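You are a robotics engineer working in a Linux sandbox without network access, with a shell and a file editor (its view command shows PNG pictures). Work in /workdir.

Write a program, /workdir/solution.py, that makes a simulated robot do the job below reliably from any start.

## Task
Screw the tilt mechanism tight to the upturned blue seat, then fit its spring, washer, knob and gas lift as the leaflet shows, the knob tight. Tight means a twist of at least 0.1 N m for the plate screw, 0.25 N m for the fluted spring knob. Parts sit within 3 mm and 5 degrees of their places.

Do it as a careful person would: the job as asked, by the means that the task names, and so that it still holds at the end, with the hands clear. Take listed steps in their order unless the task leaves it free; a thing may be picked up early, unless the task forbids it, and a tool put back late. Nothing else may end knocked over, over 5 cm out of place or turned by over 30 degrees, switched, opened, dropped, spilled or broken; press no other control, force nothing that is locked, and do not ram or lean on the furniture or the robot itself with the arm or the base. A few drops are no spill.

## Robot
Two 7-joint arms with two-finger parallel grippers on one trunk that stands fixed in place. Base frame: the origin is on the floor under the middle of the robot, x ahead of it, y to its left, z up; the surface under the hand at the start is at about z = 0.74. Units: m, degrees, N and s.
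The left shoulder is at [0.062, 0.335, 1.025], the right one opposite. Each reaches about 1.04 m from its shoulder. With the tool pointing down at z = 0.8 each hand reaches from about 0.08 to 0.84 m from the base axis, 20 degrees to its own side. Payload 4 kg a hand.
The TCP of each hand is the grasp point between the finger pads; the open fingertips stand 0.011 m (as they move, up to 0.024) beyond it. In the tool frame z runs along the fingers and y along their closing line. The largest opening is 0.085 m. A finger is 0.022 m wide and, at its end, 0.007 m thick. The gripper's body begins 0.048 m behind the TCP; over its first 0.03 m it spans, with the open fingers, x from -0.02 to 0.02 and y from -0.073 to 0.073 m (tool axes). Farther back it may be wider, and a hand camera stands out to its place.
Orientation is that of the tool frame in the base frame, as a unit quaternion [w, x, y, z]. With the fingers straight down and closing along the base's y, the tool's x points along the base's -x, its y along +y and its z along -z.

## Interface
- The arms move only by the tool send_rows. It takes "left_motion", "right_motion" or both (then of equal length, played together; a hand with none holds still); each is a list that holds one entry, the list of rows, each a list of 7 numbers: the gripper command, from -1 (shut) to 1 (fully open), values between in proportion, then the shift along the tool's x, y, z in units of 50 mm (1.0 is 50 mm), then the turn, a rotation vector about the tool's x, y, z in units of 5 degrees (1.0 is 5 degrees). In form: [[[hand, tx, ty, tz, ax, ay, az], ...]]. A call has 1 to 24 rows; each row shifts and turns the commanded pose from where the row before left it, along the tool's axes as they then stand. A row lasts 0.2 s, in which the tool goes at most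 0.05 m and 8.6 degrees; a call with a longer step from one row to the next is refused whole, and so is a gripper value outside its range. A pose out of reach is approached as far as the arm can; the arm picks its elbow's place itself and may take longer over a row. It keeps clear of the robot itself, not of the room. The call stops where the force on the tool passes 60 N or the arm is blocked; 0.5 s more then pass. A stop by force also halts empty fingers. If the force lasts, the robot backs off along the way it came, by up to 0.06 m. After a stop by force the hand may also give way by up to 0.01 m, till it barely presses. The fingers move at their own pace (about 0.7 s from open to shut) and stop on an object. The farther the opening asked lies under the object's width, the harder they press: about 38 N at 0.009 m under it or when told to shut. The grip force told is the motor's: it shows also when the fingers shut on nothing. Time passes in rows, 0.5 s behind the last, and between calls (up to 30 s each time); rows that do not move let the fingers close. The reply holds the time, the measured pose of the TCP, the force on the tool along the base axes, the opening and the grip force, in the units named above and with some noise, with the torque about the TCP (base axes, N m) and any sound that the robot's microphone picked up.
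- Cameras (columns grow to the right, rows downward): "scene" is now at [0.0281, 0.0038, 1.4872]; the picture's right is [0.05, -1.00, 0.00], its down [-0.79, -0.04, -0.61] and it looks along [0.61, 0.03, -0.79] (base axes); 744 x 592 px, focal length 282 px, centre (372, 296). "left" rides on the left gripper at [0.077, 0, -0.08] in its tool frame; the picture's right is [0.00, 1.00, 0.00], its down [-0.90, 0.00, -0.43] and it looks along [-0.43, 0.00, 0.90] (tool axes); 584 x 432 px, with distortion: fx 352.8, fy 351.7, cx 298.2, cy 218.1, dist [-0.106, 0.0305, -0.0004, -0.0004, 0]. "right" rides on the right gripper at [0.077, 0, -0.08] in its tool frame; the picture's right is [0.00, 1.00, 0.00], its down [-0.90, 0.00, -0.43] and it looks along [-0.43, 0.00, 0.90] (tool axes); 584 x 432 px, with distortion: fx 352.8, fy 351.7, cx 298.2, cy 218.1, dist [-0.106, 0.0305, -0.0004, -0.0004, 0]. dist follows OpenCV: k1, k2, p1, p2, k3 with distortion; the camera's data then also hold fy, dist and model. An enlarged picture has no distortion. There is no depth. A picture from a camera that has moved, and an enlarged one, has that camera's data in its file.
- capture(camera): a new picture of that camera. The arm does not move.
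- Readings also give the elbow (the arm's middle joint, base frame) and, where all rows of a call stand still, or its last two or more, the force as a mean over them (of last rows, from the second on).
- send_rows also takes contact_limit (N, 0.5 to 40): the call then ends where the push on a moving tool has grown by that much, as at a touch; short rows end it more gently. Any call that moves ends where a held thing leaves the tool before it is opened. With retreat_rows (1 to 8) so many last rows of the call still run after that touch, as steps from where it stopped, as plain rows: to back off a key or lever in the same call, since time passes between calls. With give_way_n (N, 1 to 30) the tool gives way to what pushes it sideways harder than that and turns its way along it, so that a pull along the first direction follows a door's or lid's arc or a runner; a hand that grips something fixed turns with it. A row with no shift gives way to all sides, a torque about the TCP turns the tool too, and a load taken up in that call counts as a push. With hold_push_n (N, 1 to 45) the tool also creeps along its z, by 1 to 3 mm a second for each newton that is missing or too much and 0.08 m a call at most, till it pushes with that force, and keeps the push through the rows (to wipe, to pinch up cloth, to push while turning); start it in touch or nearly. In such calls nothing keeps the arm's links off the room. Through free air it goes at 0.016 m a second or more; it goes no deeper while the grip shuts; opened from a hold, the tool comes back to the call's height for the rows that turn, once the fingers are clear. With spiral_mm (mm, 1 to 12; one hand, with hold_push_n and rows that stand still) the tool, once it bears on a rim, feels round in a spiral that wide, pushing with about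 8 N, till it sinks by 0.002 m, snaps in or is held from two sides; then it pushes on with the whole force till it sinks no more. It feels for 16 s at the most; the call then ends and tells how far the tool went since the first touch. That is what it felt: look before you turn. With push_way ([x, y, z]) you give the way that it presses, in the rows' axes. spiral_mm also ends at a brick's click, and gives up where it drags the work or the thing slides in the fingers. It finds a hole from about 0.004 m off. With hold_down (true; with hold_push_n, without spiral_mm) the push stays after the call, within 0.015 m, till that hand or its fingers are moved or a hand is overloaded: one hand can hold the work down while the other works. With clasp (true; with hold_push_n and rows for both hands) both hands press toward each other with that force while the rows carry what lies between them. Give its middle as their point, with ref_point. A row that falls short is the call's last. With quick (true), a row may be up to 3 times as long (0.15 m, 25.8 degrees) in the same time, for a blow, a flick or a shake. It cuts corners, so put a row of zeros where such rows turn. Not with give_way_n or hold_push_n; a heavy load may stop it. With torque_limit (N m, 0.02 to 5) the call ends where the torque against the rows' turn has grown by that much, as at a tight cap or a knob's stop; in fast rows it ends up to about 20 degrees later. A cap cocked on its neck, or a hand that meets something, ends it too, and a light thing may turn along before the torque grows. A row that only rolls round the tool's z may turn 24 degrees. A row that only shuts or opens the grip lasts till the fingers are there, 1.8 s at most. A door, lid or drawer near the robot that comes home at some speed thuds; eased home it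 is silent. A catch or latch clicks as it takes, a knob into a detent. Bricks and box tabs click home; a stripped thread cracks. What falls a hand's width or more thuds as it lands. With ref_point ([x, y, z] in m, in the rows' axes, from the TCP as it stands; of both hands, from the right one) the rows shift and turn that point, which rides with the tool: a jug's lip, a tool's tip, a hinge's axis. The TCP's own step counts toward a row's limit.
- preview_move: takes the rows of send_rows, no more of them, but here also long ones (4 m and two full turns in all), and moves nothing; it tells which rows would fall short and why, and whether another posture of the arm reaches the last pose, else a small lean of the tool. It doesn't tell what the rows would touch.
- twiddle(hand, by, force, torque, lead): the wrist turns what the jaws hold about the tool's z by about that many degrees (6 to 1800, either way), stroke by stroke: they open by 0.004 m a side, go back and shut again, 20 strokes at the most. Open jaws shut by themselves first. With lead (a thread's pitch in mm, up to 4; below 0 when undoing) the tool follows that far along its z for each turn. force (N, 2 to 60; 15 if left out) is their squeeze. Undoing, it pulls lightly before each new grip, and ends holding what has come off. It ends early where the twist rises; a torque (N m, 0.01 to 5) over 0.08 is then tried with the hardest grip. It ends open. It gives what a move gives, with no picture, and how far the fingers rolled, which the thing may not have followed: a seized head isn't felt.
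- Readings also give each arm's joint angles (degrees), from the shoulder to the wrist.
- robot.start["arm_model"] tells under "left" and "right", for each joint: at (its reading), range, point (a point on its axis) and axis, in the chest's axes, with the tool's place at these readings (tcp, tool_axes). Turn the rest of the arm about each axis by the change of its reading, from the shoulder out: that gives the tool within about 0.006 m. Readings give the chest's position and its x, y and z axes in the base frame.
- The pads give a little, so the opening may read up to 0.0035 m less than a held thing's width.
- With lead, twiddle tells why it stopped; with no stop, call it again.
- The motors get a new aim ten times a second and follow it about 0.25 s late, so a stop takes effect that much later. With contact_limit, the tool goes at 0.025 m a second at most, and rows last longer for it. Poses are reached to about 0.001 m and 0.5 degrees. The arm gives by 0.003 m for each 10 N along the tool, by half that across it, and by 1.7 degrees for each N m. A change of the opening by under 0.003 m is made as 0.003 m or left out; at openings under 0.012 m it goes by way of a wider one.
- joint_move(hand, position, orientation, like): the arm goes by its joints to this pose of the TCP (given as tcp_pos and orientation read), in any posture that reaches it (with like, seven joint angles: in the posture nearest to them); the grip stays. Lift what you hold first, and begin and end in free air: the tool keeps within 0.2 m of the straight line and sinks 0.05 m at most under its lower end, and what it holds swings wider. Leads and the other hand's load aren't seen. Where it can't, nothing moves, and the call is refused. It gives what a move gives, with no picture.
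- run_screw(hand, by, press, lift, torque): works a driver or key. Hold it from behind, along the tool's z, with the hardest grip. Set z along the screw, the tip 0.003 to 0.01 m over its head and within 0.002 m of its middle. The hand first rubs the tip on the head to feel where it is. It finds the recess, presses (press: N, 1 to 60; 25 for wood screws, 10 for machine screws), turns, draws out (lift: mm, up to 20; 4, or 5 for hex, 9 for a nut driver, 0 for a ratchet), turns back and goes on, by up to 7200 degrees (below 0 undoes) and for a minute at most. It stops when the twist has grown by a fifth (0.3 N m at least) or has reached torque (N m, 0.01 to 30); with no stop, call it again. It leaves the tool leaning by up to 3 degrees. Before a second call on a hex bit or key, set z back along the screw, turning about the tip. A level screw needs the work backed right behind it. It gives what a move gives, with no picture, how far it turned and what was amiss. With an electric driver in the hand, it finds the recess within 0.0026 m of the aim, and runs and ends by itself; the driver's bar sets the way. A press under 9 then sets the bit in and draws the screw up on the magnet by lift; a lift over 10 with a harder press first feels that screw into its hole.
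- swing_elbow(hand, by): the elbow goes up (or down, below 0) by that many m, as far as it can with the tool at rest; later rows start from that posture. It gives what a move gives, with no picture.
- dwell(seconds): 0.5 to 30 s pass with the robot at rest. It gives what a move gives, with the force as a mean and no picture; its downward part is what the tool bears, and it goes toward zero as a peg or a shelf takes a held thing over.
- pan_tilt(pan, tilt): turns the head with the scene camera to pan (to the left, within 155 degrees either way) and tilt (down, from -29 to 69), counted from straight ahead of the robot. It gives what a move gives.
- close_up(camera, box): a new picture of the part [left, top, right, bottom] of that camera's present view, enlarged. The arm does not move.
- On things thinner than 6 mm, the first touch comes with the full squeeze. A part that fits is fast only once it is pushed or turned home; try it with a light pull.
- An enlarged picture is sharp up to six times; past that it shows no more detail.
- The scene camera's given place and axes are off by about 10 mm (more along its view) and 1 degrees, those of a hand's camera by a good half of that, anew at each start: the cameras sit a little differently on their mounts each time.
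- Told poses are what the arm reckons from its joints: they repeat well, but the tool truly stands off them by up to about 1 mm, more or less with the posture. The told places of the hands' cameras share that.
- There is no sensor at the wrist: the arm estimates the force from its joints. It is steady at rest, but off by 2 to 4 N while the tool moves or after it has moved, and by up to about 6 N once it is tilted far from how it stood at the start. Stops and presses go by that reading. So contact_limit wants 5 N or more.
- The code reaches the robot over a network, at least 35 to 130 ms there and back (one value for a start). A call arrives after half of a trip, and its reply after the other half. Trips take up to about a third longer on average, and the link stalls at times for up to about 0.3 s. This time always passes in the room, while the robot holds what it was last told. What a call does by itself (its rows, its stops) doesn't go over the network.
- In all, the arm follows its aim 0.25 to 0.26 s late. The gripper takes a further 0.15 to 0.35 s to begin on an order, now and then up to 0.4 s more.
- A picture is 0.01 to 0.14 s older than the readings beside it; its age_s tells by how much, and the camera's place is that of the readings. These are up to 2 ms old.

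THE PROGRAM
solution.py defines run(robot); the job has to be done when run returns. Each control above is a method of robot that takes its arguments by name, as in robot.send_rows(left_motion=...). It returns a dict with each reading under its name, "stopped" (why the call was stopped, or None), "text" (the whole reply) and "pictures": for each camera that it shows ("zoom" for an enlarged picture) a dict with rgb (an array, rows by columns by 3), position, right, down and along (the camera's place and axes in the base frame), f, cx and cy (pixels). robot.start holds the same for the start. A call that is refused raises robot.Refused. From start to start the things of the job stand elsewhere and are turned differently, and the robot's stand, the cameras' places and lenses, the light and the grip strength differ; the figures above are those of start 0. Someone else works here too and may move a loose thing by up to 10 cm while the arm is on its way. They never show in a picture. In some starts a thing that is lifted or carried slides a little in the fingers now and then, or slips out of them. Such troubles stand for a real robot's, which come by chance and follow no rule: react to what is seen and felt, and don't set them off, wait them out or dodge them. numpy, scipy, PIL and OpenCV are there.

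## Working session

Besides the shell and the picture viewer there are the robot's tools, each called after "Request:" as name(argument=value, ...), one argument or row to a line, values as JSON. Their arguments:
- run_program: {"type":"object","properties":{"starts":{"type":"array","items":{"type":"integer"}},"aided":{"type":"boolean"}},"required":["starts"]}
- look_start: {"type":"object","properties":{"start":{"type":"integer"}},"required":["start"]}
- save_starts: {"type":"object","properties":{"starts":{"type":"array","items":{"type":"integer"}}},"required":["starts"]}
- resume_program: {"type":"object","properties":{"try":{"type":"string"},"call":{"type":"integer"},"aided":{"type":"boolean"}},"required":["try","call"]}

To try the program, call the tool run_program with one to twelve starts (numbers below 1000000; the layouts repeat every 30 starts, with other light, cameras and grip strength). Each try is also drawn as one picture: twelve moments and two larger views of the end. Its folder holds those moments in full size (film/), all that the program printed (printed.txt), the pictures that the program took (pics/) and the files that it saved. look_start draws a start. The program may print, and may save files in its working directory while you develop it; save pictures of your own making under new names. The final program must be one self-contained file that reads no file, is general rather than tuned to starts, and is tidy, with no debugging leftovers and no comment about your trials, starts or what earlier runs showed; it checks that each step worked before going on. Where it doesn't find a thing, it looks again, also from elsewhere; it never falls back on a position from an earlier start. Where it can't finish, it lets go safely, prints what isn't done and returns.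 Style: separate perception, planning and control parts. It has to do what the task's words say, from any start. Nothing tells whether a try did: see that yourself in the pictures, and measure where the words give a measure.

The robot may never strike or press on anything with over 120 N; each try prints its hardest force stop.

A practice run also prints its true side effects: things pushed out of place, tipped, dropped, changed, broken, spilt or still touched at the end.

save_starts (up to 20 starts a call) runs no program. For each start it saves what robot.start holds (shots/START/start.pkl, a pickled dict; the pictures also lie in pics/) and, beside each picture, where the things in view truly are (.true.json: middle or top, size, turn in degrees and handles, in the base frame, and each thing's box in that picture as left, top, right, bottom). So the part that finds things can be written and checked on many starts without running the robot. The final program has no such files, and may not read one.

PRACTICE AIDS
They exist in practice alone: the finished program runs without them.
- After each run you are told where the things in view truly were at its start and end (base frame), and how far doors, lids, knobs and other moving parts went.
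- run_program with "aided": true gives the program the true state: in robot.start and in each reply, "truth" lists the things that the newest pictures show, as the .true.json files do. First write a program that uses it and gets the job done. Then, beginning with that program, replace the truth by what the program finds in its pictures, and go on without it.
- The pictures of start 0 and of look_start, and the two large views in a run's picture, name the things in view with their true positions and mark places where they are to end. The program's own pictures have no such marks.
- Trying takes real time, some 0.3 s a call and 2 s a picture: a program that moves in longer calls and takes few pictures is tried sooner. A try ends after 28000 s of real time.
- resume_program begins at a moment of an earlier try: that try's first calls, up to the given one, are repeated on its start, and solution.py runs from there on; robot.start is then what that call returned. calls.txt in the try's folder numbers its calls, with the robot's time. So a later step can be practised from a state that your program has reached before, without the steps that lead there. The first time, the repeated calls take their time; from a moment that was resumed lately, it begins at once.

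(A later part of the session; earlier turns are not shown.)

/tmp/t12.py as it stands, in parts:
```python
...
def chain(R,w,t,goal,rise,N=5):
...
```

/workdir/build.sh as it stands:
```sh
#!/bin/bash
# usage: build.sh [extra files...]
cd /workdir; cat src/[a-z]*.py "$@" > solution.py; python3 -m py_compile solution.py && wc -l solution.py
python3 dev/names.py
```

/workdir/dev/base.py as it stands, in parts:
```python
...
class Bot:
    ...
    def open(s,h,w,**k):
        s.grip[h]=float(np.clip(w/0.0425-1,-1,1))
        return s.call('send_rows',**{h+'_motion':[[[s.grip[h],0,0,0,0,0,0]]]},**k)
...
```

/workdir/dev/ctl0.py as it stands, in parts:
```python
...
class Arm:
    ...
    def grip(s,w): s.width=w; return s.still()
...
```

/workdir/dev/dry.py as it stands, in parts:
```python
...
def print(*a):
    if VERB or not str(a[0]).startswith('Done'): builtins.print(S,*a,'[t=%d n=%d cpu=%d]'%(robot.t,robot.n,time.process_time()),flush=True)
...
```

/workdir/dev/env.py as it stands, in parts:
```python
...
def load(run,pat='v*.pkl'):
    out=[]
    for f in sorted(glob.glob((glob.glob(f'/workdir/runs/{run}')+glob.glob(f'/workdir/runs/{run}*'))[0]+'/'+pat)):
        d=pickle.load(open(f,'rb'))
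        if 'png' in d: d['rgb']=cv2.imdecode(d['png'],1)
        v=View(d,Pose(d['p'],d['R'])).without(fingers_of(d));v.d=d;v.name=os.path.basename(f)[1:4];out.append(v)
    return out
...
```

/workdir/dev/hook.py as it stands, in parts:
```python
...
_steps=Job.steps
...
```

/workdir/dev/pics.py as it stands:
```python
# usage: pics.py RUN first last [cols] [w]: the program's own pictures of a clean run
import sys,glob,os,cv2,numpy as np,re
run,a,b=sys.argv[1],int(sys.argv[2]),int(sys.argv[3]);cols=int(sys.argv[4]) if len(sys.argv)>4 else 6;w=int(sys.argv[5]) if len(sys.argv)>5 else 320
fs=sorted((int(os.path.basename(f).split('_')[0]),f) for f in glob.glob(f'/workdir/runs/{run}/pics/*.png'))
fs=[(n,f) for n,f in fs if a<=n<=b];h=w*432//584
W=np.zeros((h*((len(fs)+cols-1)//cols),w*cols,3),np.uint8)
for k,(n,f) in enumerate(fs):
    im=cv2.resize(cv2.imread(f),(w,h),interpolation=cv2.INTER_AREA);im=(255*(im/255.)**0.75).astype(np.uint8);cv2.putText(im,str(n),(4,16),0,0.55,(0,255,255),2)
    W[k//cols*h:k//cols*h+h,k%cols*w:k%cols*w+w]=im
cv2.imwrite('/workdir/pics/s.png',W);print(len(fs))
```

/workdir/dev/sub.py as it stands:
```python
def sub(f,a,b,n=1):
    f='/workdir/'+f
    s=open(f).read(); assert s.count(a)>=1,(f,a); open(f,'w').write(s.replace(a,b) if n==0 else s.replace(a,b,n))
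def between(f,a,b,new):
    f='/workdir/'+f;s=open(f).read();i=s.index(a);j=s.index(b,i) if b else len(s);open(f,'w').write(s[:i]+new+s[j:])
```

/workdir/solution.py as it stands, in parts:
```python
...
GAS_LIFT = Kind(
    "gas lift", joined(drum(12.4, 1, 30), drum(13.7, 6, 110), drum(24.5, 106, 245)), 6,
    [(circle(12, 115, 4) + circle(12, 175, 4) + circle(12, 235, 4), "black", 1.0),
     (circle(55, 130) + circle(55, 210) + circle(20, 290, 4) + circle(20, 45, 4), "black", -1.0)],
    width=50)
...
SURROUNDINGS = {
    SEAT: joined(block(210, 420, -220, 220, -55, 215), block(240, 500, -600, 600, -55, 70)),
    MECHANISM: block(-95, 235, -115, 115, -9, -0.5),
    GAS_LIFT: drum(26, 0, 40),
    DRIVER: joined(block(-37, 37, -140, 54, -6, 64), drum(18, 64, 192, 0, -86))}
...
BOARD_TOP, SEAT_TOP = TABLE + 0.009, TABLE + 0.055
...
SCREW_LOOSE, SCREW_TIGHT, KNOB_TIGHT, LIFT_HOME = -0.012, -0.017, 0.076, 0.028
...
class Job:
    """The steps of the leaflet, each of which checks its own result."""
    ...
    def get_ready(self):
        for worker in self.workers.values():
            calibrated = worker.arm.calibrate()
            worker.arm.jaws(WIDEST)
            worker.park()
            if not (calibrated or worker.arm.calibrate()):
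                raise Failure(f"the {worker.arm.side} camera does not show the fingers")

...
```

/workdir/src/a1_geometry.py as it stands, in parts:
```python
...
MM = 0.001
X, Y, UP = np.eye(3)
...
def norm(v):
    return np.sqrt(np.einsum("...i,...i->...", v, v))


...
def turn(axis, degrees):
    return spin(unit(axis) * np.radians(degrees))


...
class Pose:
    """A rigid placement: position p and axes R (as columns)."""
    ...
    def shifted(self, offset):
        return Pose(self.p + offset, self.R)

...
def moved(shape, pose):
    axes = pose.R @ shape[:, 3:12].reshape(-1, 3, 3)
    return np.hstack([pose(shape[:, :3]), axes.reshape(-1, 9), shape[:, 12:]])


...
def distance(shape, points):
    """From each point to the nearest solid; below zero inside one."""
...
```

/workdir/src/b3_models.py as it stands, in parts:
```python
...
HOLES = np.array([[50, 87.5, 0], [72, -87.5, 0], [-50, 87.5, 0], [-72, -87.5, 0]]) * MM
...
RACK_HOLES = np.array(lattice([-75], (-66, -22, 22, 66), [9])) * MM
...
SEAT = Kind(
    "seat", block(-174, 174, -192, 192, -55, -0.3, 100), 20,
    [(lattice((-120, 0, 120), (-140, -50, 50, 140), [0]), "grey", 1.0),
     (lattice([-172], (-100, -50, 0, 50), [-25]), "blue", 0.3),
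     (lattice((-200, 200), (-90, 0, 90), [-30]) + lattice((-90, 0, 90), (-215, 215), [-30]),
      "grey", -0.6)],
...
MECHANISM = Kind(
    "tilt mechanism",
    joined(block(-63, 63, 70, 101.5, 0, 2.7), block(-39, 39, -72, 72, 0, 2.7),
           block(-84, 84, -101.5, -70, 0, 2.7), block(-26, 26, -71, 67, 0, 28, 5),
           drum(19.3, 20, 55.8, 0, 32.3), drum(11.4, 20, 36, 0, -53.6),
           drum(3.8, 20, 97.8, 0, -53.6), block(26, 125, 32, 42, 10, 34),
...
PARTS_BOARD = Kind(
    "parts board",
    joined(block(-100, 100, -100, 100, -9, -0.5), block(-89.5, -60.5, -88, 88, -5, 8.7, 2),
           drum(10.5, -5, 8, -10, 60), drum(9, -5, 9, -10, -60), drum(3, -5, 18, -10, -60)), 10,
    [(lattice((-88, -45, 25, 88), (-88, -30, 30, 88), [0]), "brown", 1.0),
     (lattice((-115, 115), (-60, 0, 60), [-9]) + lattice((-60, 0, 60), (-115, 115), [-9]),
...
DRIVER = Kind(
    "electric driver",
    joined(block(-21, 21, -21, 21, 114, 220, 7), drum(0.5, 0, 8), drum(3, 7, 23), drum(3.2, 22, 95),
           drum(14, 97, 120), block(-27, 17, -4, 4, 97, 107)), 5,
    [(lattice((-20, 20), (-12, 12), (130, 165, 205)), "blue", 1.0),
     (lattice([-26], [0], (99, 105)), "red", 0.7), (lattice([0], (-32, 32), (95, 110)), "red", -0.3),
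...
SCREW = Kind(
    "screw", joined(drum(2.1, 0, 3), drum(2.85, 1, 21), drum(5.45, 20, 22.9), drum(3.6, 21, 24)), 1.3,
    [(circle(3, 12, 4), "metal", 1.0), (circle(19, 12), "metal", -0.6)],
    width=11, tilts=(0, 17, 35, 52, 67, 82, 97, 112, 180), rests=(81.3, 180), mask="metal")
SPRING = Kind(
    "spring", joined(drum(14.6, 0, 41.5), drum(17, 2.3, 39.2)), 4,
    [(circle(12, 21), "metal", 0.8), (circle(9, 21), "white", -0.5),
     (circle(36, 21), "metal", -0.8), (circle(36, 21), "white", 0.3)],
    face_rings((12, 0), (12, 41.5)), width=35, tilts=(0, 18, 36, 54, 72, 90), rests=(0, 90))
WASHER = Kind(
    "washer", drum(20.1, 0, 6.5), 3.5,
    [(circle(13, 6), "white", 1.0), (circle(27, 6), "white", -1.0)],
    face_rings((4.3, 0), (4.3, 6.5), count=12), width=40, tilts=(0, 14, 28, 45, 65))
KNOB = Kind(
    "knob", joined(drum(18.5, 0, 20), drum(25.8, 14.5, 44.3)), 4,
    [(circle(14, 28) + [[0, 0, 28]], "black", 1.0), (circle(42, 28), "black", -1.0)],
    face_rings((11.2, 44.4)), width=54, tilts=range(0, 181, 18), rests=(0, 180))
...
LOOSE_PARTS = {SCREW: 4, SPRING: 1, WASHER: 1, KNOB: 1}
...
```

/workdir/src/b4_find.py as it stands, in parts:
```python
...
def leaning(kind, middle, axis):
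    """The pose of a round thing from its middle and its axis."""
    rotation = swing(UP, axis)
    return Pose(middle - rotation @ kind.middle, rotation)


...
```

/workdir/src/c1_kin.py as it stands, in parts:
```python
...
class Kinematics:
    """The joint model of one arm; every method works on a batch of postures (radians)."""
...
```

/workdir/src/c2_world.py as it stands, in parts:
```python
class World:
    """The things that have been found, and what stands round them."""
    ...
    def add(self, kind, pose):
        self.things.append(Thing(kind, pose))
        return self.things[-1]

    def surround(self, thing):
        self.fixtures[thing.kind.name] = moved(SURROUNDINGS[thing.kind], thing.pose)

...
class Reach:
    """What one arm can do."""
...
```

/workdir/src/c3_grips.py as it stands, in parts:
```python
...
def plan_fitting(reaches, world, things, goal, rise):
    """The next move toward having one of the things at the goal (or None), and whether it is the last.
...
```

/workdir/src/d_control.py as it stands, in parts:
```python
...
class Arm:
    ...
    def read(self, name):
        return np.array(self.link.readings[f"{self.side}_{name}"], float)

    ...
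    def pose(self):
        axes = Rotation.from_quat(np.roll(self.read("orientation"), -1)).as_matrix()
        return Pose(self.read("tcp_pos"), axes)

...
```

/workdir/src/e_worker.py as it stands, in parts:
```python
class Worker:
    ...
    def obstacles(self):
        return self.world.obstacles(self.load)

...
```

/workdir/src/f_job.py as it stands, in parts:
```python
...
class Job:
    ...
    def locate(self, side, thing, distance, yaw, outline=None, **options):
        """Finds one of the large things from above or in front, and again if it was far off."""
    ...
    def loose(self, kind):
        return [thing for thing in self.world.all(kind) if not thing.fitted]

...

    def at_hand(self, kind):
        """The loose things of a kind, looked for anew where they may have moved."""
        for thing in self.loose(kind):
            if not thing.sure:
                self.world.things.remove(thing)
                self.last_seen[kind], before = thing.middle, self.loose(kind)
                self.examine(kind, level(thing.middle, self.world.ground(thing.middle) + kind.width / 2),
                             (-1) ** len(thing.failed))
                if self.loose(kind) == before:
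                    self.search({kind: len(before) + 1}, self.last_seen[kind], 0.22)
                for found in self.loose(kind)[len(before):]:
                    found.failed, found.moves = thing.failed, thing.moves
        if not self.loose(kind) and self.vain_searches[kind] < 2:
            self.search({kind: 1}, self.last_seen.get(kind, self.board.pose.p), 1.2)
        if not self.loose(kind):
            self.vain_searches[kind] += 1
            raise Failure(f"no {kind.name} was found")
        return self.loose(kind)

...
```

```bash
cd /workdir && python3 dev/pics.py 055_start75 866 924 4 400; cat src/c2_world.py | sed -n 1,125p; cat dev/dry.py | head -70
```

```text
13


class World:
    """The things that have been found, and what stands round them."""

    def __init__(self):
        self.things = []
        self.fixtures = {"table": block(250, 1400, -1200, 1200, 0, TABLE / MM)}

    def add(self, kind, pose):
        self.things.append(Thing(kind, pose))
        return self.things[-1]

    def surround(self, thing):
        self.fixtures[thing.kind.name] = moved(SURROUNDINGS[thing.kind], thing.pose)

    def all(self, kind):
        return [thing for thing in self.things if thing.kind is kind]

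    def obstacles(self, *ignored):
        return joined(*self.fixtures.values(), *(t.shape for t in self.things if t not in ignored))

    def neighbours(self, thing):
        """The loose small parts that lie close to a thing, the nearest first."""
        gaps = {other: distance(other.shape, thing.pose(thing.kind.skin)).min() for other in self.things
                if other.kind in LOOSE_PARTS and not other.fitted and other is not thing}
        return sorted((other for other in gaps if gaps[other] < 0.03), key=gaps.get)

    def screens(self, decoys=True):
        """What is known and might be mistaken for a small part."""
        parts = [moved(DECOYS, thing.pose) for thing in self.all(MECHANISM) if decoys]
        parts += [thing.shape for thing in self.things if (thing.sure or thing.fitted)
                  and (thing.kind in LOOSE_PARTS or decoys and thing.kind in HOLDERS)]
        return grown(joined(*parts), 1.5 * MM if decoys else 0.5 * MM)

    def shift_work(self, change):
        """Moves the seat and all that is fitted to it."""
        for thing in self.things:
            if thing.fitted:
                thing.pose = change @ thing.pose

    def ground(self, points):
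        """The height of whatever a small thing would rest on."""
        firm = (SEAT, MECHANISM, PARTS_BOARD)
        return height_at(self.obstacles(*(t for t in self.things if t.kind not in firm)), points)

    def free_spots(self, thing, site, count=3):
        """Level places on or round the seat or the parts board with nothing near, the roomiest first."""
        site, (middle, half_x, half_y) = self.all(site)[0].pose, SPARE_ROOM[site]
        spots = site(grid(np.array(middle), half_x, half_y, 0.015).reshape(-1, 3))
        spots[:, 2] = self.ground(spots)
        rim = spots[:, None] + np.array(circle(min(thing.kind.radius, 0.035) + 0.02, 0, 12))
        spots = spots[np.ptp(self.ground(rim), axis=1) < MM]
        space = sum(np.minimum(distance(self.obstacles(thing), spots + height * UP), height)
                    for height in (0.03, 0.06, 0.1))
        chosen = []
        for spot in spots[np.argsort(0.05 * norm(spots - site.p) - space)]:
            if len(chosen) < count and all(norm(spot - other) > 0.05 for other in chosen):
                chosen.append(spot)
        return chosen


@functools.cache
def hand_cloud(opening):
    """Points on the hand in the tool frame, each with the gap that it should keep."""
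    pads, links = finger_shapes(opening)
    parts = [(pads, 4, 0.0), (links, 8, 2.0), (HAND_BODY[1:2], 25, 10.0),
             (np.delete(HAND_BODY, 1, 0), 14, 6.0)]
    return np.vstack([np.insert(skin(shape, spacing * MM), 3, gap * MM, 1)
                      for shape, spacing, gap in parts])


def laden_cloud(opening, kind=None, held=None):
    """The hand's points together with those of what it holds."""
    cloud = hand_cloud(round(opening, 3))
    return cloud if kind is None else np.vstack([cloud, np.insert(held(kind.skin), 3, 0, 1)])


def room(obstacles, cloud, pose):
    """The gap that a cloud has to spare at the pose, up to 30 mm."""
    points = pose(cloud[:, :3])
    extent = np.einsum("nij,nj->ni", np.abs(obstacles[:, 3:12].reshape(-1, 3, 3)),
                       obstacles[:, 12:15]) + 0.04
    near = ((obstacles[:, :3] + extent > points.min(0))
            & (obstacles[:, :3] - extent < points.max(0))).all(1)
    return min(float((distance(obstacles[near], points) - cloud[:, 3]).min()), 0.03)


def in_sight(camera, points):
    """Whether the points lie well within a hand camera's picture."""
    local = camera.inverse()(points)
    return (np.abs(local[:, :2]) < local[:, 2:] * [0.68, 0.5]).all()


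def between(poses, spacing, degrees):
    """Poses along straight moves through the given ones, those included."""
    yield poses[0]
    for a, b in zip(poses, poses[1:]):
        count = int((np.array(a.gap(b)) / (spacing, degrees)).max()) + 1
        yield from (a.toward(b, (k + 1) / count) for k in range(count))


def twist(a, b):
    """The turn about the vertical that brings the axes of a nearest to those of b."""
    change = b.R @ a.R.T
    return bearing([change[0, 0] + change[1, 1], change[1, 0] - change[0, 1]])


def straightened(tool):
    """The same tool pose with the fingers straight down."""
    return Pose(tool.p, tool_axes(twist(Pose(R=tool_axes(0, 0)), tool), 0))


def sweep(points, a, b, degrees):
    """Poses along the points that go from a's axes to b's by that turn about the vertical."""
    lengths = np.r_[0, np.cumsum(norm(np.diff(points, axis=0)) + 1e-6)]
    corners = lengths / lengths[-1]
    shares = np.unique(np.r_[corners, np.linspace(0, 1, int(abs(degrees) / 40) + 2)].round(4))
    unturned = Pose(b.p, turn(UP, -degrees) @ b.R)
    return [Pose([np.interp(share, corners, coordinate) for coordinate in np.transpose(points)],
                 turn(UP, share * degrees) @ a.toward(unturned, share).R) for share in shares]


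def routes(obstacles, cloud, start, goal):
    """Ways from start to goal that rise, cross as low as is clear and come down."""
# kinematic dry run: usage dry.py start [-v]
import os;os.environ['OMP_NUM_THREADS']=os.environ['OPENBLAS_NUM_THREADS']='1'
import pickle,sys,glob,json,time,traceback,builtins
for _f in sorted(glob.glob('/workdir/src/[a-z]*.py')): exec(compile(open(_f).read(),_f,'exec'))
cv2.setNumThreads(1);np.set_printoptions(precision=3,suppress=True,linewidth=170)
S=int(sys.argv[1]);VERB='-v' in sys.argv;REAL='-r' in sys.argv
ST=pickle.load(open(f'/workdir/shots/{S}/start.pkl','rb'))
def layout(s):
    f=f'/workdir/dev/lay_{s}.pkl'
    if os.path.exists(f): return pickle.load(open(f,'rb'))
    T={}
    if os.path.exists(f'/workdir/runs/022_start{s}'): T=pickle.load(open(f'/workdir/runs/022_start{s}/truth.pkl','rb'))
    else:
        J=json.load(open(f'/workdir/shots/{s}/pics/000_scene.true.json'));J=J if isinstance(J,list) else J['things']
        for t in J: T.setdefault(t['name'],[]).append(t)
    seat=np.array(T['blue task seat'][0]['centre'])
    def g(n,off,z,d):
        if n not in T: return Pose(level(seat+[*d,0],z))
        t=T[n][0];R=turn(UP,wrap(t['yaw']+90));return Pose(level(np.array(t['centre'])+R@np.array(off),z),R)
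    L=[(SEAT,g('blue task seat',[0,0,0],.795,0)),(MECHANISM,g('small tilt mechanism',[-.04,0,0],.749,(-.08,.333))),(GAS_LIFT,g('short gas lift',[0,0,0],.749,(.105,.28))),(PARTS_BOARD,g('knob board',[0,0,0],.749,(-.07,-.325))),(DRIVER,g('electric cross screwdriver',[0,0,0],.746,(.109,-.282)))]
    w=World()
    for k,p in L: w.add(k,p)
    K={k.name:k for k in(SCREW,SPRING,WASHER,KNOB)}
    if os.path.exists(f'/workdir/dev/cache_{s}.pkl'): L+=[(K[n],Pose(p,R)) for n,p,R in pickle.load(open(f'/workdir/dev/cache_{s}.pkl','rb'))]
    else:
        rng=np.random.default_rng(s)
        for kind,name in((KNOB,'fluted spring knob'),(SPRING,'tilt spring'),(WASHER,'spring washer'),(SCREW,'plate screw')):
            for t in T.get(name,[]):
                P=[leaning(kind,np.array(t['centre']),turn(UP,a)@turn(Y,t['tilt'])@UP) for a in rng.uniform(0,360,60)]
                d=np.array([distance(w.obstacles(),p(kind.skin)).min() for p in P])
                p=P[int(np.argmax(np.minimum(d,-0.0005)))];L.append((kind,p));w.add(kind,p)
    L=[(k.name,p.p,p.R) for k,p in L];pickle.dump(L,open(f,'wb'));return L
KINDS={k.name:k for k in list(globals().values())[::-1] if isinstance(k,Kind)}
TRUE=[Thing(KINDS[n],Pose(p,R)) for n,p,R in layout(S)]
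def nearest_true(kind,p): return min([t for t in TRUE if t.kind is kind],key=lambda t:norm(t.middle-p))
class Fake:
    class Refused(Exception): pass
    def __init__(s):
        s.start={k:v for k,v in ST.items()};s.t=0;s.n=0;s.pics=0;s.jm=0
        ch=Pose(ST['chest position'],np.array(ST['chest axes']).T)
        s.K={h:Kinematics(ST['arm_model'][h],ch) for h in('left','right')};s.q={h:np.radians(ST[h+'_joint angles'])[None] for h in s.K}
        s.op={h:0.085 for h in s.K};s.hold={h:None for h in s.K};s.torque=0;s.strokes=0
        s.pose={h:Pose(*[x[0] for x in s.K[h].forward(s.q[h])[:2]]) for h in s.K}
    def reply(s,stopped=None,text=''):
        s.n+=1;o=dict(ST,stopped=stopped,text=text,time_s=s.t)
        for h,p in s.pose.items():
            o.update({h+'_tcp_pos':p.p.tolist(),h+'_orientation':np.roll(Rotation.from_matrix(p.R).as_quat(),1).tolist(),h+'_opening':s.op[h],h+'_joint angles':np.degrees(s.q[h][0]).tolist(),h+'_wrist_torque':[0,0,s.torque],h+'_contact_force':[0,0,0]})
        return o
    def steps(s,k):
        h='left' if 'left_motion' in k else 'right';rows=k[h+'_motion'][0];assert 0<len(rows)<=24
        return h,rows,[Pose(np.array(r[1:4])*.05,spin(np.radians(np.array(r[4:])*5))) for r in rows]
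    def follow(s,h,q,P):
        K=s.K[h]
        for pose in list(between(P,.03,6))[1:]:
            for it in range(25):
                near=np.minimum(q-K.low,K.high-q)[0];q,e=K.step(q,pose.p,pose.R[None],freedom=np.where(near<.05,.02,1)*(JOINT_FREEDOM if it<3 else 1));q=np.clip(q,K.low,K.high)
                if e[0]<3e-4: break
            if e[0]>3e-3: return q,False
        return q,True
    def preview_move(s,**k):
        h,rows,st=s.steps(k);P=[s.pose[h]];s.n+=1
        for x in st: P.append(P[-1]@x)
        return dict(text='ok' if s.follow(h,s.q[h],P)[1] else 'would fall short')
    def send_rows(s,**k):
        h,rows,st=s.steps(k);s.t+=0.5;stopped=None
        for r,x in zip(rows,st):
            assert norm(x.p)<=0.0501 and np.degrees(norm(rotvec(x.R)))<=8.6 or norm(x.p)<1e-4,('row too long',r)
            if 'torque_limit' in k and s.torque: break
            s.t+=0.2;want=(r[0]+1)/2*.085;H=s.hold[h]
            if H and want>H[2]+.001:
```

View /workdir/pics/s.png

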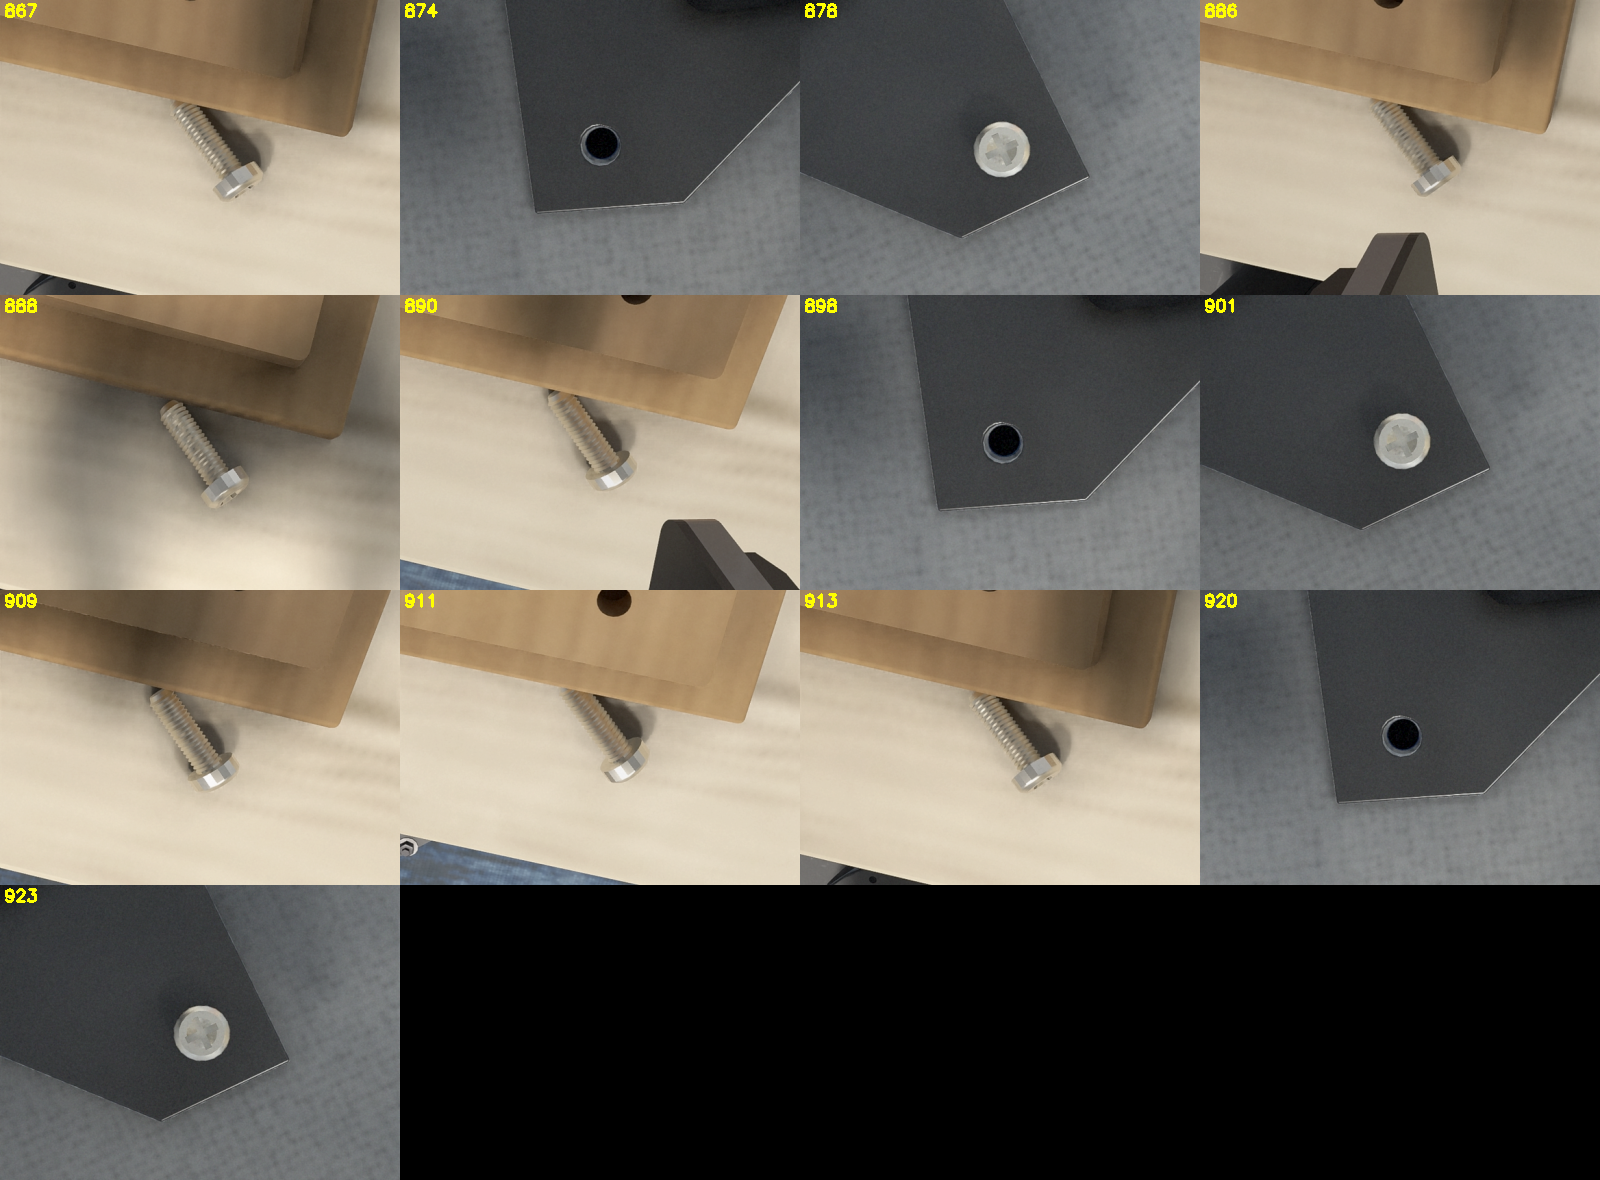

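```bash
cd /workdir && cat > /tmp/p75.py <<'EOF'
import os;os.environ['OMP_NUM_THREADS']=os.environ['OPENBLAS_NUM_THREADS']='1'
import pickle,sys,glob,json,time
for _f in sorted(glob.glob('/workdir/src/[a-z]*.py')): exec(compile(open(_f).read(),_f,'exec'))
cv2.setNumThreads(1);np.set_printoptions(precision=4,suppress=True,linewidth=170)
ST=pickle.load(open('/workdir/shots/15/start.pkl','rb'))
ch=Pose(ST['chest position'],np.array(ST['chest axes']).T)
reaches={h:Reach(Kinematics(ST['arm_model'][h],ch)) for h in('left','right')}
def world(board,screw):
    w=World();seat=w.add(SEAT,Pose([.648,.175,.795]));m=w.add(MECHANISM,Pose([.648,.175,.795]));m.fitted=True
    w.add(PARTS_BOARD,board);d=w.add(DRIVER,Pose([.757,-.107,.746]));w.surround(d);w.surround(seat)
    w.add(SPRING,Pose([.57,-.089,.749]));w.add(WASHER,Pose([.573,-.208,.758]));w.add(KNOB,Pose([.636,-.148,.749]))
    return w,w.add(SCREW,screw),Pose(m.pose(HOLES[2]-0.006*UP))
if __name__=='__main__':
  for name,board in (('old',Pose([.578,-.149,.749])),('new',Pose([.5815,-.1483,.749],turn(UP,1.3)))):
    for yaw in (-135,-127,-143):
        s=leaning(SCREW,np.array([.475,-.222,.744]),turn(UP,yaw)@turn(Y,81.3)@UP)
        w,t,goal=world(board,s);t0=time.time()
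        plan,final=plan_fitting(reaches,w,[t],goal,0.024)
        print(name,yaw,'gap %.1f'%(1000*distance(w.obstacles(t),s(SCREW.skin)[s(SCREW.skin)[:,2]>.743]).min()),plan and ('%.1f'%plan.cost,plan.side,plan.grip.width,plan.thing.kind.name),final,'%.1fs'%(time.time()-t0))
EOF
ls shots | tr '\n' ' '; python3 /tmp/p75.py; cat runs/055_start75/pics/867*.json; ls runs/055_start75/pics | tail -20
```

```text
0 1 10 11 12 13 14 15 16 17 18 19 2 20 21 22 23 24 25 26 27 28 29 3 4 5 6 7 8 9 old -135 gap -4.2 ('3.5', 'right', 0.011, 'screw') False 1.0s
old -127 gap -4.2 None False 3.0s
old -143 gap -4.2 ('2.3', 'right', 0.011, 'screw') False 1.0s
new -135 gap -1.6 ('1.3', 'right', 0.011, 'screw') False 1.1s
new -127 gap -0.8 ('2.0', 'right', 0.011, 'screw') False 1.0s
new -143 gap -2.4 ('0.7', 'right', 0.011, 'screw') False 1.2s
{"position": [0.522, -0.2723, 0.8941], "right": [0.2607, -0.9654, -0.0034], "down": [-0.9303, -0.2521, 0.2662], "along": [-0.2578, -0.0662, -0.9639], "f": 1081.8, "cx": 658.1, "cy": 282.5, "age_s": 0.017}942_zoom.json
942_zoom.png
945_zoom.json
945_zoom.png
953_zoom.json
953_zoom.png
955_zoom.json
955_zoom.png
957_zoom.json
957_zoom.png
964_zoom.json
964_zoom.png
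968_zoom.json
968_zoom.png
975_zoom.json
975_zoom.png
977_zoom.json
977_zoom.png
979_zoom.json
979_zoom.png
```

```bash
cd /workdir && ls -l --time-style=full-iso runs/055_start{73,78,84}/film.png | cut -c25-; cat > /tmp/mc.py <<'EOF'
__name__='x';exec(open('/tmp/p75.py').read())
rng=np.random.default_rng(int(sys.argv[1]));board=Pose([.5815,-.1483,.749]);t0=time.time();n=0;bad=[]
while time.time()-t0<100:
    where=rng.choice(['front','right','rackin','rackout'],p=[.35,.25,.3,.1]);yaw=rng.uniform(-180,180)
    p,d={'front':([-.13,rng.uniform(-.09,.09),-.005],X),'right':([rng.uniform(-.09,.09),-.13,-.005],Y),'rackin':([-.04,rng.uniform(-.03,.03),.004],-X),'rackout':([-.13,rng.uniform(-.09,.09),-.005],X)}[where]
    s=leaning(SCREW,board(np.array(p)),turn(UP,yaw)@turn(Y,81.3)@UP);B=moved(PARTS_BOARD.shape,board)[(1,) if where=='rackin' else (0,),]
    while distance(B,s(SCREW.skin)).min()>0.0002: s=s.shifted(0.0002*d)
    seen=s.shifted(np.r_[rng.normal(0,0.0006,2),0])
    w,t,goal=world(board,seen);plan,final=plan_fitting(reaches,w,[t],goal,0.024);n+=1
    if not plan or plan.thing is not t: bad.append((str(where),round(yaw),plan and plan.thing.kind.name))
print(n,len(bad),bad)
EOF
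python3 /tmp/mc.py 1 & python3 /tmp/mc.py 2; wait
```

```text
 1278873 1970-01-01 00:00:00.000000000 +0000 runs/055_start73/film.png
 1299010 1970-01-01 00:00:00.000000000 +0000 runs/055_start78/film.png
 1317693 1970-01-01 00:00:00.000000000 +0000 runs/055_start84/film.png
102 0 []
92 4 [('right', -170, 'washer'), ('rackin', -61, 'washer'), ('rackout', -99, None), ('rackin', -60, None)]
```

```bash
cd /workdir && cat > /tmp/ed.py <<'EOF'
exec(open('/workdir/dev/sub.py').read())
sub('src/f_job.py','''    def at_hand(self, kind):
        """The loose things of a kind, looked for anew where they may have moved."""
        for thing in self.loose(kind):
''','''    def track_board(self):
        """Measures the light parts board anew; if it has slid, the loose parts may have, too."""
        before = self.board.pose
        try:
            self.locate("right", self.board, 0.3, 15)
        except Failure:
            self.board.pose = before
        if norm(self.board.pose(RACK_HOLES) - before(RACK_HOLES)).max() > 2 * MM:
            for thing in itertools.chain(*map(self.loose, LOOSE_PARTS)):
                thing.sure = False

    def at_hand(self, kind):
        """The loose things of a kind, looked for anew where they may have moved."""
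        if any(thing.failed and not thing.sure for thing in self.loose(kind)):
            self.track_board()
        for thing in self.loose(kind):
''')
EOF
python3 /tmp/ed.py && grep -n "RACK_HOLES =" -A2 src/*.py && grep -n "def find_level" -A24 src/b4_find.py && grep -n "def rack_edges" -A14 src/b3_models.py && sed -n 80,140p dev/hook.py | cut -c1-260; grep -n "joint_move\|close_up" runs/055_start75/calls.txt | awk '$2>660 && $2<860' | tr '\n' ';' | sed 's/[0-9]*://g' | cut -c1-2500
```

```text
src/b3_models.py:50:RACK_HOLES = np.array(lattice([-75], (-66, -22, 22, 66), [9])) * MM
src/b3_models.py-51-SOCKET_TOP, STUD_TOP = np.array([0, 32.3, 56]) * MM, np.array([0, -53.6, 98]) * MM
src/b3_models.py-52-
125:def find_level(views, kind, guess, half, yaw, outline=None, by_colour=True):
126-    """The pose of a thing that stands level near the guess, and its evidence."""
127-    outline, pose, cell = outline or kind.outline, guess, 2 * MM
128-    if by_colour and kind is not SEAT:
129-        rotations = [turn(UP, a) @ guess.R for a in np.linspace(-yaw, yaw, 2 * (yaw // 5) + 1)]
130-        pose = likely_poses(views, kind, grid(guess.p, half, half, 2 * cell), rotations)[0][0]
131-        half, yaw = 0.024, min(yaw, 8)
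132-    step = np.degrees(1.5 * cell / norm(kind.skin[:, :2]).max())
133-    angles = np.linspace(-yaw, yaw, 2 * round(yaw / step) + 1)
134-    poses = [pose.turned(turn(UP, a), pose.p) for a in angles]
135-    pose = try_poses(views, outline, poses, box_offsets([half, half, 0], cell), cell)[0]
136-    results = []
137-    for pose in (pose, try_shifts(views, outline, pose, box_offsets([0.036, 0.036, 0], cell), cell)):
138-        for reaches in ([4, 2.5], [1.5, 1]):
139-            pose = fit_pose(views, outline, pose, [5, 5, 1, 0, 0, min(yaw, 3)], reaches)
140-        pose = Pose(level(pose.p, guess.p[2]), turn(UP, pose.yaw))
141-        results.append((pose, evidence(views, outline, pose, 1.0 * MM)[0]))
142-    return max(results, key=lambda result: result[1])
143-
144-
145-def find_flat(views, guess, outline, finer=None):
146-    """The exact pose of the seat or the plate from close views, and its evidence."""
147-    pose = guess
148-    for half in (0.012, 0.003):
149-        poses = [pose.turned(turn(UP, a), pose.p) for a in np.linspace(-350, 350, 13) * half]
112:def rack_edges(eye):
113-    return np.vstack([ring(hole, 3.15 * MM, 6, 1) for hole in RACK_HOLES])
114-
115-
116-NOTHING = joined()
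117-
118-SEAT = Kind(
119-    "seat", block(-174, 174, -192, 192, -55, -0.3, 100), 20,
120-    [(lattice((-120, 0, 120), (-140, -50, 50, 140), [0]), "grey", 1.0),
121-     (lattice([-172], (-100, -50, 0, 50), [-25]), "blue", 0.3),
122-     (lattice((-200, 200), (-90, 0, 90), [-30]) + lattice((-90, 0, 90), (-215, 215), [-30]),
123-      "grey", -0.6)],
124-    insert_edges, NOTHING)
125-MECHANISM = Kind(
126-    "tilt mechanism",
spy(Worker,'insert',lambda r,s,m,d,e,h,*a:P('  insert',r,'taps',TAPS.pop('n',0),TAPS.pop('z',''),'foot-mouth',mm(s.foot-m)),lambda s,m,*a:TAPS.update(n=0,z='',m=m,w=s))
TAPS={}
spy(Arm,'feel',lambda r,s,o,l=6,v=0:TAPS.update(n=TAPS['n']+1,z=TAPS['z']+' %.1f'%((TAPS['w'].foot-TAPS['m'])[2]*1000)) if 'n' in TAPS and v==0.004 else 0)
spy(Job,'measure',lambda r,s,t,*o:P('measure',t.kind.name,'v%d'%NV[0],mm(t.pose.p),'%.2f'%t.pose.yaw,vs(t.kind,t.pose)))
spy(Job,'screw_height',lambda r,s,V,i:P('screw',i,r[0] and mm(r[0]),'askew',mm(r[1])))
spy(G,'find_flat',lambda r,V,g,o,f=None:(fit(V,o,r[0],g),P(' flat',vn(V),mm(r[0].p-g.p),'%.2f'%(r[0].yaw-g.yaw),'q %.2f'%r[1])))
spy(G,'find_weave',lambda r,b,s,V,m:P(' weave',r and (mm(r.p-s.p),'miss',mm(((r.inverse()@m)(HOLES)-HOLES)[:,:2]))))
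spy(Worker,'set_down',lambda r,s,*a:P('  set down, lowerings',LOW.pop('n',0)),lambda *a:LOW.update(n=0))
spy(Job,'proud',lambda r,s,t,f:P('inspect',t.kind.name,mm(r),vs(t.kind,t.pose)))
spy(Worker,'drive',lambda r,s,h:P('  drive',r,'seat',[(t['centre'],t['yaw']) for t in true('seat')]))
spy(Worker,'reseat',lambda r,s,t,f,rise:P('  reseat (upright) rise',rise))
SI=open('sight.txt','w')
def _si(r,V,k,*a):
    if k in LOOSE_PARTS or k in FALLEN.values():
        for p,sc in r:
            T=true(k.name);builtins.print(k.name,vn(V),'%.3f'%sc,'%.0f'%(1e3*min([norm((p(k.middle)-t['centre'])[:2]) for t in T],default=1)),mm(p.p),file=SI,flush=True)
spy(G,'likely_poses',_si)
def tip_err(pose):
    T=[t for t in getattr(LINK[0],'truth',None) or [] if t['name']=='electric cross screwdriver shaft']
    return 'tip err %s axis err %.1f'%(mm(pose.p-T[0]['pivot']),angle(pose.axis,T[0]['axis'])) if T else ''
spy(G,'find_bit',lambda r,V,p,pv:(fit(V,DRIVER.outline,r[0],p),P(' bit',vn(V),mm(r[0].p-p.p),'q %.2f'%r[1],tip_err(r[0]))))
HUSH=[0]
spy(G,'find_slid',lambda r,v,k,p,pv:(HUSH.__setitem__(0,0),P(' slid',k.name,vn([v]),'foot',mm(r[0].p-p.p),'turn %.1f'%angle(r[0].axis,p.axis),'q %.2f'%r[1])),lambda *a:HUSH.__setitem__(0,1))
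spy(G,'find_lying',lambda r,V,k,b,w:(fit(V,k.outline,r[0]),P('lying',k.name,vn(V),mm(r[0](BODY)),'from',mm(b-r[0](BODY)),'way %.0f/%.0f'%(bearing(r[0].axis),w),'q %.2f'%r[1],vs(k,r[0]),tip_err(r[0]) if k is FALLEN_DRIVER else '')))
spy(Worker,'wind',lambda r,s,*a:P('  wind',r))
spy(Job,'__init__',lambda r,s,robot:(JOB.__setitem__(0,s),LINK.__setitem__(0,s.link)))
def snap(tag):
    j=JOB[0];K={k.name:k for k in list(globals().values())[::-1] if isinstance(k,Kind)};I=j.world.things.index
    pickle.dump(dict(n=j.link.n,things=[(t.kind.name,t.pose.p,t.pose.R,t.sure,t.fitted,t.moves) for t in j.world.things],fixtures=j.world.fixtures,screws={i:I(t) for i,t in j.screws.items()},
        arms={s:(w.arm.mount.p,w.arm.mount.R,w.parked,w.arm.asked) for s,w in j.workers.items()},left=LEFT[0]),open('snap%d.pkl'%j.link.n,'wb'))
LEFT=[None];RESUME=None
_steps=Job.steps
def steps(j):
    S=_steps(j)
    if RESUME:
        d=pickle.load(open(RESUME[0],'rb'));K={k.name:k for k in list(globals().values())[::-1] if isinstance(k,Kind)}
        for n,p,R,a,b,c in d['things']: t=j.world.add(K[n],Pose(p,R));t.sure,t.fitted,t.moves=a,b or (n=='tilt mechanism' and RESUME[1]>1),c
        j.tray=Pose([j.world.things[0].pose.p[0]-.08,j.world.things[0].pose.p[1]+.333,BOARD_TOP]);j.seat,j.mechanism,j.lift,j.board,j.driver=j.world.things[:5];j.world.fixtures=d['fixtures'];j.screws={i:j.world.things[k] for i,k in d['screws'].items()}
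        for s,(p,R,pk,ask) in d['arms'].items(): w=j.workers[s];w.arm.mount=Pose(p,R);w.parked=pk;w.arm.asked=ask
        S=S[RESUME[1]:];j.link.n=d['n']
    return S[:STOP[0]]
STOP=[None];Job.steps=steps
_run=run
def run(robot):
    try: _run(robot)
    except SystemExit_: pass
    except Exception: P(traceback.format_exc());raise
540 668.5 s joint_move;543 671.1 s close_up;569 703.6 s close_up;571 705.1 s close_up;573 706.5 s close_up;578 722.0 s joint_move;581 724.8 s close_up;593 739.4 s close_up;595 740.6 s close_up;596 740.8 s close_up;613 760.3 s close_up;615 761.8 s close_up;624 775.2 s close_up;640 793.7 s close_up;643 795.8 s close_up;652 806.1 s close_up;654 807.6 s close_up;656 809.1 s close_up;662 823.8 s close_up;669 834.2 s close_up;672 836.4 s close_up;681 846.9 s close_up;683 848.5 s close_up;685 850.0 s close_up;690 859.1 s close_up;
```

```bash
cd /workdir && cat > dev/t_board.py <<'EOF'

def steps(j):
    S=_steps(j)
    def setup():
        j.get_ready();w=j.world
        j.seat=w.add(SEAT,Pose([.648,.175,.795]));j.mechanism=w.add(MECHANISM,Pose([.648,.175,.795]))
        j.lift=w.add(GAS_LIFT,Pose([.759,.462,.749]));j.board=w.add(PARTS_BOARD,Pose([.578,-.149,.749]));j.driver=w.add(DRIVER,Pose([.757,-.107,.746]))
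        j.tray=Pose([.574,.514,BOARD_TOP])
        for t in (j.seat,j.lift,j.driver): w.surround(t)
        w.fixtures['tilt mechanism']=moved(SURROUNDINGS[MECHANISM],j.tray)
        j.seat.fitted=j.mechanism.fitted=j.seat.sure=True
        for k,p in ((SPRING,[.568,-.089,.749]),(WASHER,[.568,-.209,.758]),(KNOB,[.633,-.149,.749])): w.add(k,Pose(p)).sure=True
        for p in ([.698,.262],[.576,.087],[.72,.087]):
            i=int(norm(j.mechanism.pose(HOLES)[:,:2]-p).argmin());t=w.add(SCREW,Pose(j.mechanism.pose(HOLES[i]+SCREW_LOOSE*UP)));t.sure=t.fitted=True;j.screws[i]=t
        t=w.add(SCREW,leaning(SCREW,np.array([.475,-.222,.744]),turn(UP,-127)@turn(Y,81.3)@UP));t.failed=[None]
    return [('setup',setup)]+S[3:]
Job.steps=steps
EOF
./build.sh && cp solution.py /tmp/clean.py && ./build.sh dev/hook.py dev/t_board.py
```

```text
2947 solution.py
3090 solution.py
```

Request:
resume_program(
  try="055_start75",
  call=924,
  aided=true,
)

```text
start 75: the program ran to its end; ended at 2633 s after 1001 calls; force stops 0; side effects: none; picture: runs/056_start75/film.png
truly, at the start (base frame, m): blue task seat middle [0.648, 0.175, 0.767], turned -90.0 degrees; small tilt mechanism middle [0.614, 0.514, 0.798], turned -89.0 degrees; tilt spring middle [0.568, -0.089, 0.77], turned -90.0 degrees; spring washer middle [0.568, -0.209, 0.762], turned -90.0 degrees; short gas lift middle [0.759, 0.462, 0.871], turned -89.0 degrees; plate screw middle [0.641, -0.223, 0.753], turned 176.0 degrees; plate screw middle [0.469, -0.228, 0.744], turned 156.0 degrees; plate screw middle [0.503, -0.171, 0.761], turned -90.0 degrees; plate screw middle [0.474, -0.191, 0.749], turned -118.0 degrees; fluted spring knob middle [0.633, -0.149, 0.771], turned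 -90.0 degrees; electric cross screwdriver middle [0.756, -0.107, 0.899], turned -90.0 degrees; knob board middle [0.578, -0.149, 0.753], turned -90.0 degrees; cross screwdriver middle [0.757, -0.193, 0.841], turned -90.0 degrees; way bar (green end pushed in: it drives in; red: o middle [0.752, -0.107, 0.848], slid to 0.005 (shut -0.005, open 0.005)
truly, at the end (base frame, m): blue task seat middle [0.648, 0.175, 0.767], turned -90.0 degrees; small tilt mechanism middle [0.689, 0.175, 0.844], turned -90.0 degrees; tilt spring middle [0.648, 0.122, 0.844], turned -87.0 degrees; spring washer middle [0.649, 0.122, 0.868], turned -89.0 degrees; short gas lift middle [0.648, 0.207, 0.945], turned -60.0 degrees; plate screw middle [0.698, 0.262, 0.79], turned 47.0 degrees; plate screw middle [0.598, 0.262, 0.79], turned -82.0 degrees; plate screw middle [0.576, 0.087, 0.79], turned 175.0 degrees; plate screw middle [0.72, 0.087, 0.79], turned -81.0 degrees; fluted spring knob middle [0.649, 0.122, 0.894], turned -104.0 degrees
truly, parts that move: way bar (green end pushed in: it drives in; red: o slides from -5 (shut) to 5 (open) mm: 5 at the start, 5 to 5 on the way, 5 at the end; electric cross screwdriver shaft turns from 0 (shut) to 360 (open) degrees: -0.1 at the start, -7678.6 to -0.1 on the way, -7678.6 at the end
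```

```bash
cd /workdir && head -50 runs/056_start75/out.txt | cut -c1-170; grep -n "##" runs/056_start75/out.txt; ./build.sh && cmp solution.py /tmp/clean.py && echo clean-same
```

```text
6 mount [-2.9 -3.1 0.3] 0.96
14 mount [1.0 -6.9 -8.0] 0.95
16 ## Done: setup. t=1186
24  flat v1-2 [-0.1 -0.3 0.0] 0.33 q 0.77
34 level parts board v3-4 [578.8 -150.7 749.0] 0.1 q 0.81 err [-0.2 -0.7 0.5] tilt 0/0
43 round screw v5-7 [467.9 -228.4 743.3] from [7.1 6.4 2.2] q 0.44 err [-1.1 -0.4 -0.7] tilt 81/82
43 round screw v5-7 [468.0 -228.4 743.3] from [-0.0 0.0 -0.0] q 0.43 err [-1.0 -0.4 -0.7] tilt 81/82
43 plan right screw [467.9 -228.4 743.3] rest cost 2.1 9 9 w [11.0]
50  near pick v8-8 [0.2 -0.4 0.3] q 0.60
57  took screw op [10.6] off [0.6 0.2 1.2] F [-0.8  0.9  2. ]
70   set down, lowerings 1
79 round screw v9-11 [518.2 -297.1 743.9] from [0.1 0.3 1.6] q 0.43 err [-0.8 -1.1 -0.1] tilt 81/82
79 plan right screw [518.2 -297.1 743.9] final cost 3.7 -51 30 w [11.0]
83   joint_move right [-37  29 -59  94   2  24  30]
87  near pick v12-12 [0.0 0.4 -0.9] q 0.67
94  took screw op [10.6] off [-0.0 -0.3 0.5] F [0.5 3.8 2.6]
100   joint_move right [  5  28 -68  84  33  56 165]
106  near find_hole v13-14 [0.9 -0.1 -0.0] q 0.61
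107  held screw v15-15 foot [0.4 0.0 0.1] turn 0.8 q 0.62 err [1.5 -0.7 0.3] tilt 1/1
112   joint_move right [  4  28 -68  83  32  57 166]
117   lower to [788.6] foot [598.2 262.0 788.8] F [-0.2  1.6  2.9]
117   insert True taps 1  -8.3 foot-mouth [-0.2 0.2 -8.3]
124   joint_move right [ 23  24  70  80 -29  84  46]
132  near find_hole v16-17 [-0.3 0.4 0.0] q 0.86
132  near screw_height v16-17 [0.4 -0.8 0.1] q 0.76
132 screw 2 [-11.9] askew [0.4]
137   joint_move right [-12  24 -52  88  40  42 146]
143 level electric driver v18-19 [756.1 -108.4 746.0] 0.5 q 0.69 err [0.1 -1.4 -43.0] tilt 0/0
148  near take_standing v20-20 [0.8 0.4 -0.7] q 0.70
155  took electric driver op [45.2] off [-0.6 0.5 0.4] F [-1.5  2.2  2.1]
157  held electric driver v21-21 foot [0.9 0.0 -0.2] turn 0.4 q 0.70 err [-0.6 -0.9 -43.4] tilt 0/0
157  slid electric driver v21-21 foot [2.1 0.1 -1.7] turn 0.8 q 0.69
158  bit v21-22 [0.0 0.0 0.0] q 0.87 tip err [0.2 -1.9 -0.4] axis err 0.1
169  near find_hole v23-24 [0.5 -1.0 0.0] q 0.69
169  near screw_height v23-24 [0.3 -1.0 0.1] q 0.76
169 screw 0 [-11.9] askew [1.1]
170  held electric driver v25-25 foot [0.2 0.0 0.1] turn 0.1 q 0.68 err [0.3 -1.1 -43.3] tilt 1/0
170  slid electric driver v25-25 foot [0.5 0.2 -0.4] turn 1.4 q 0.65
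171  bit v25-26 [0.2 0.5 -0.5] q 0.87 tip err [0.3 0.0 -0.8] axis err 0.7
182    send_rows None ['heard: click']
184   drive True seat [([0.648, 0.175, 0.767], -90.0)]
193  near find_hole v27-28 [0.4 -1.6 0.0] q 0.54
193  near screw_height v27-28 [-0.3 -0.9 -5.0] q 0.74
193 screw 0 [-17.0] askew [0.9]
201  near find_hole v29-30 [1.7 -0.9 0.0] q 0.87
201  near screw_height v29-30 [-0.3 -0.6 0.2] q 0.74
201 screw 3 [-11.8] askew [0.7]
202  held electric driver v31-31 foot [-0.6 -0.9 0.3] turn 0.4 q 0.66 err [-1.8 -1.3 -43.1] tilt 0/0
202  slid electric driver v31-31 foot [1.3 -0.7 -2.0] turn 1.2 q 0.65
203  bit v31-32 [0.4 -0.0 0.0] q 0.90 tip err [0.5 -1.4 -0.1] axis err 0.6
3:16 ## Done: setup. t=1186
156:543 ## Done: screwing the mechanism tight. t=1826
187:720 ## Done: fitting the spring. t=2142
199:777 ## Done: fitting the washer. t=2212
212:832 ## Done: fitting the knob. t=2287
218:946 ## Done: tightening the knob. t=2555
232:997 ## Done: fitting the gas lift. t=2624
2947 solution.py
clean-same
```

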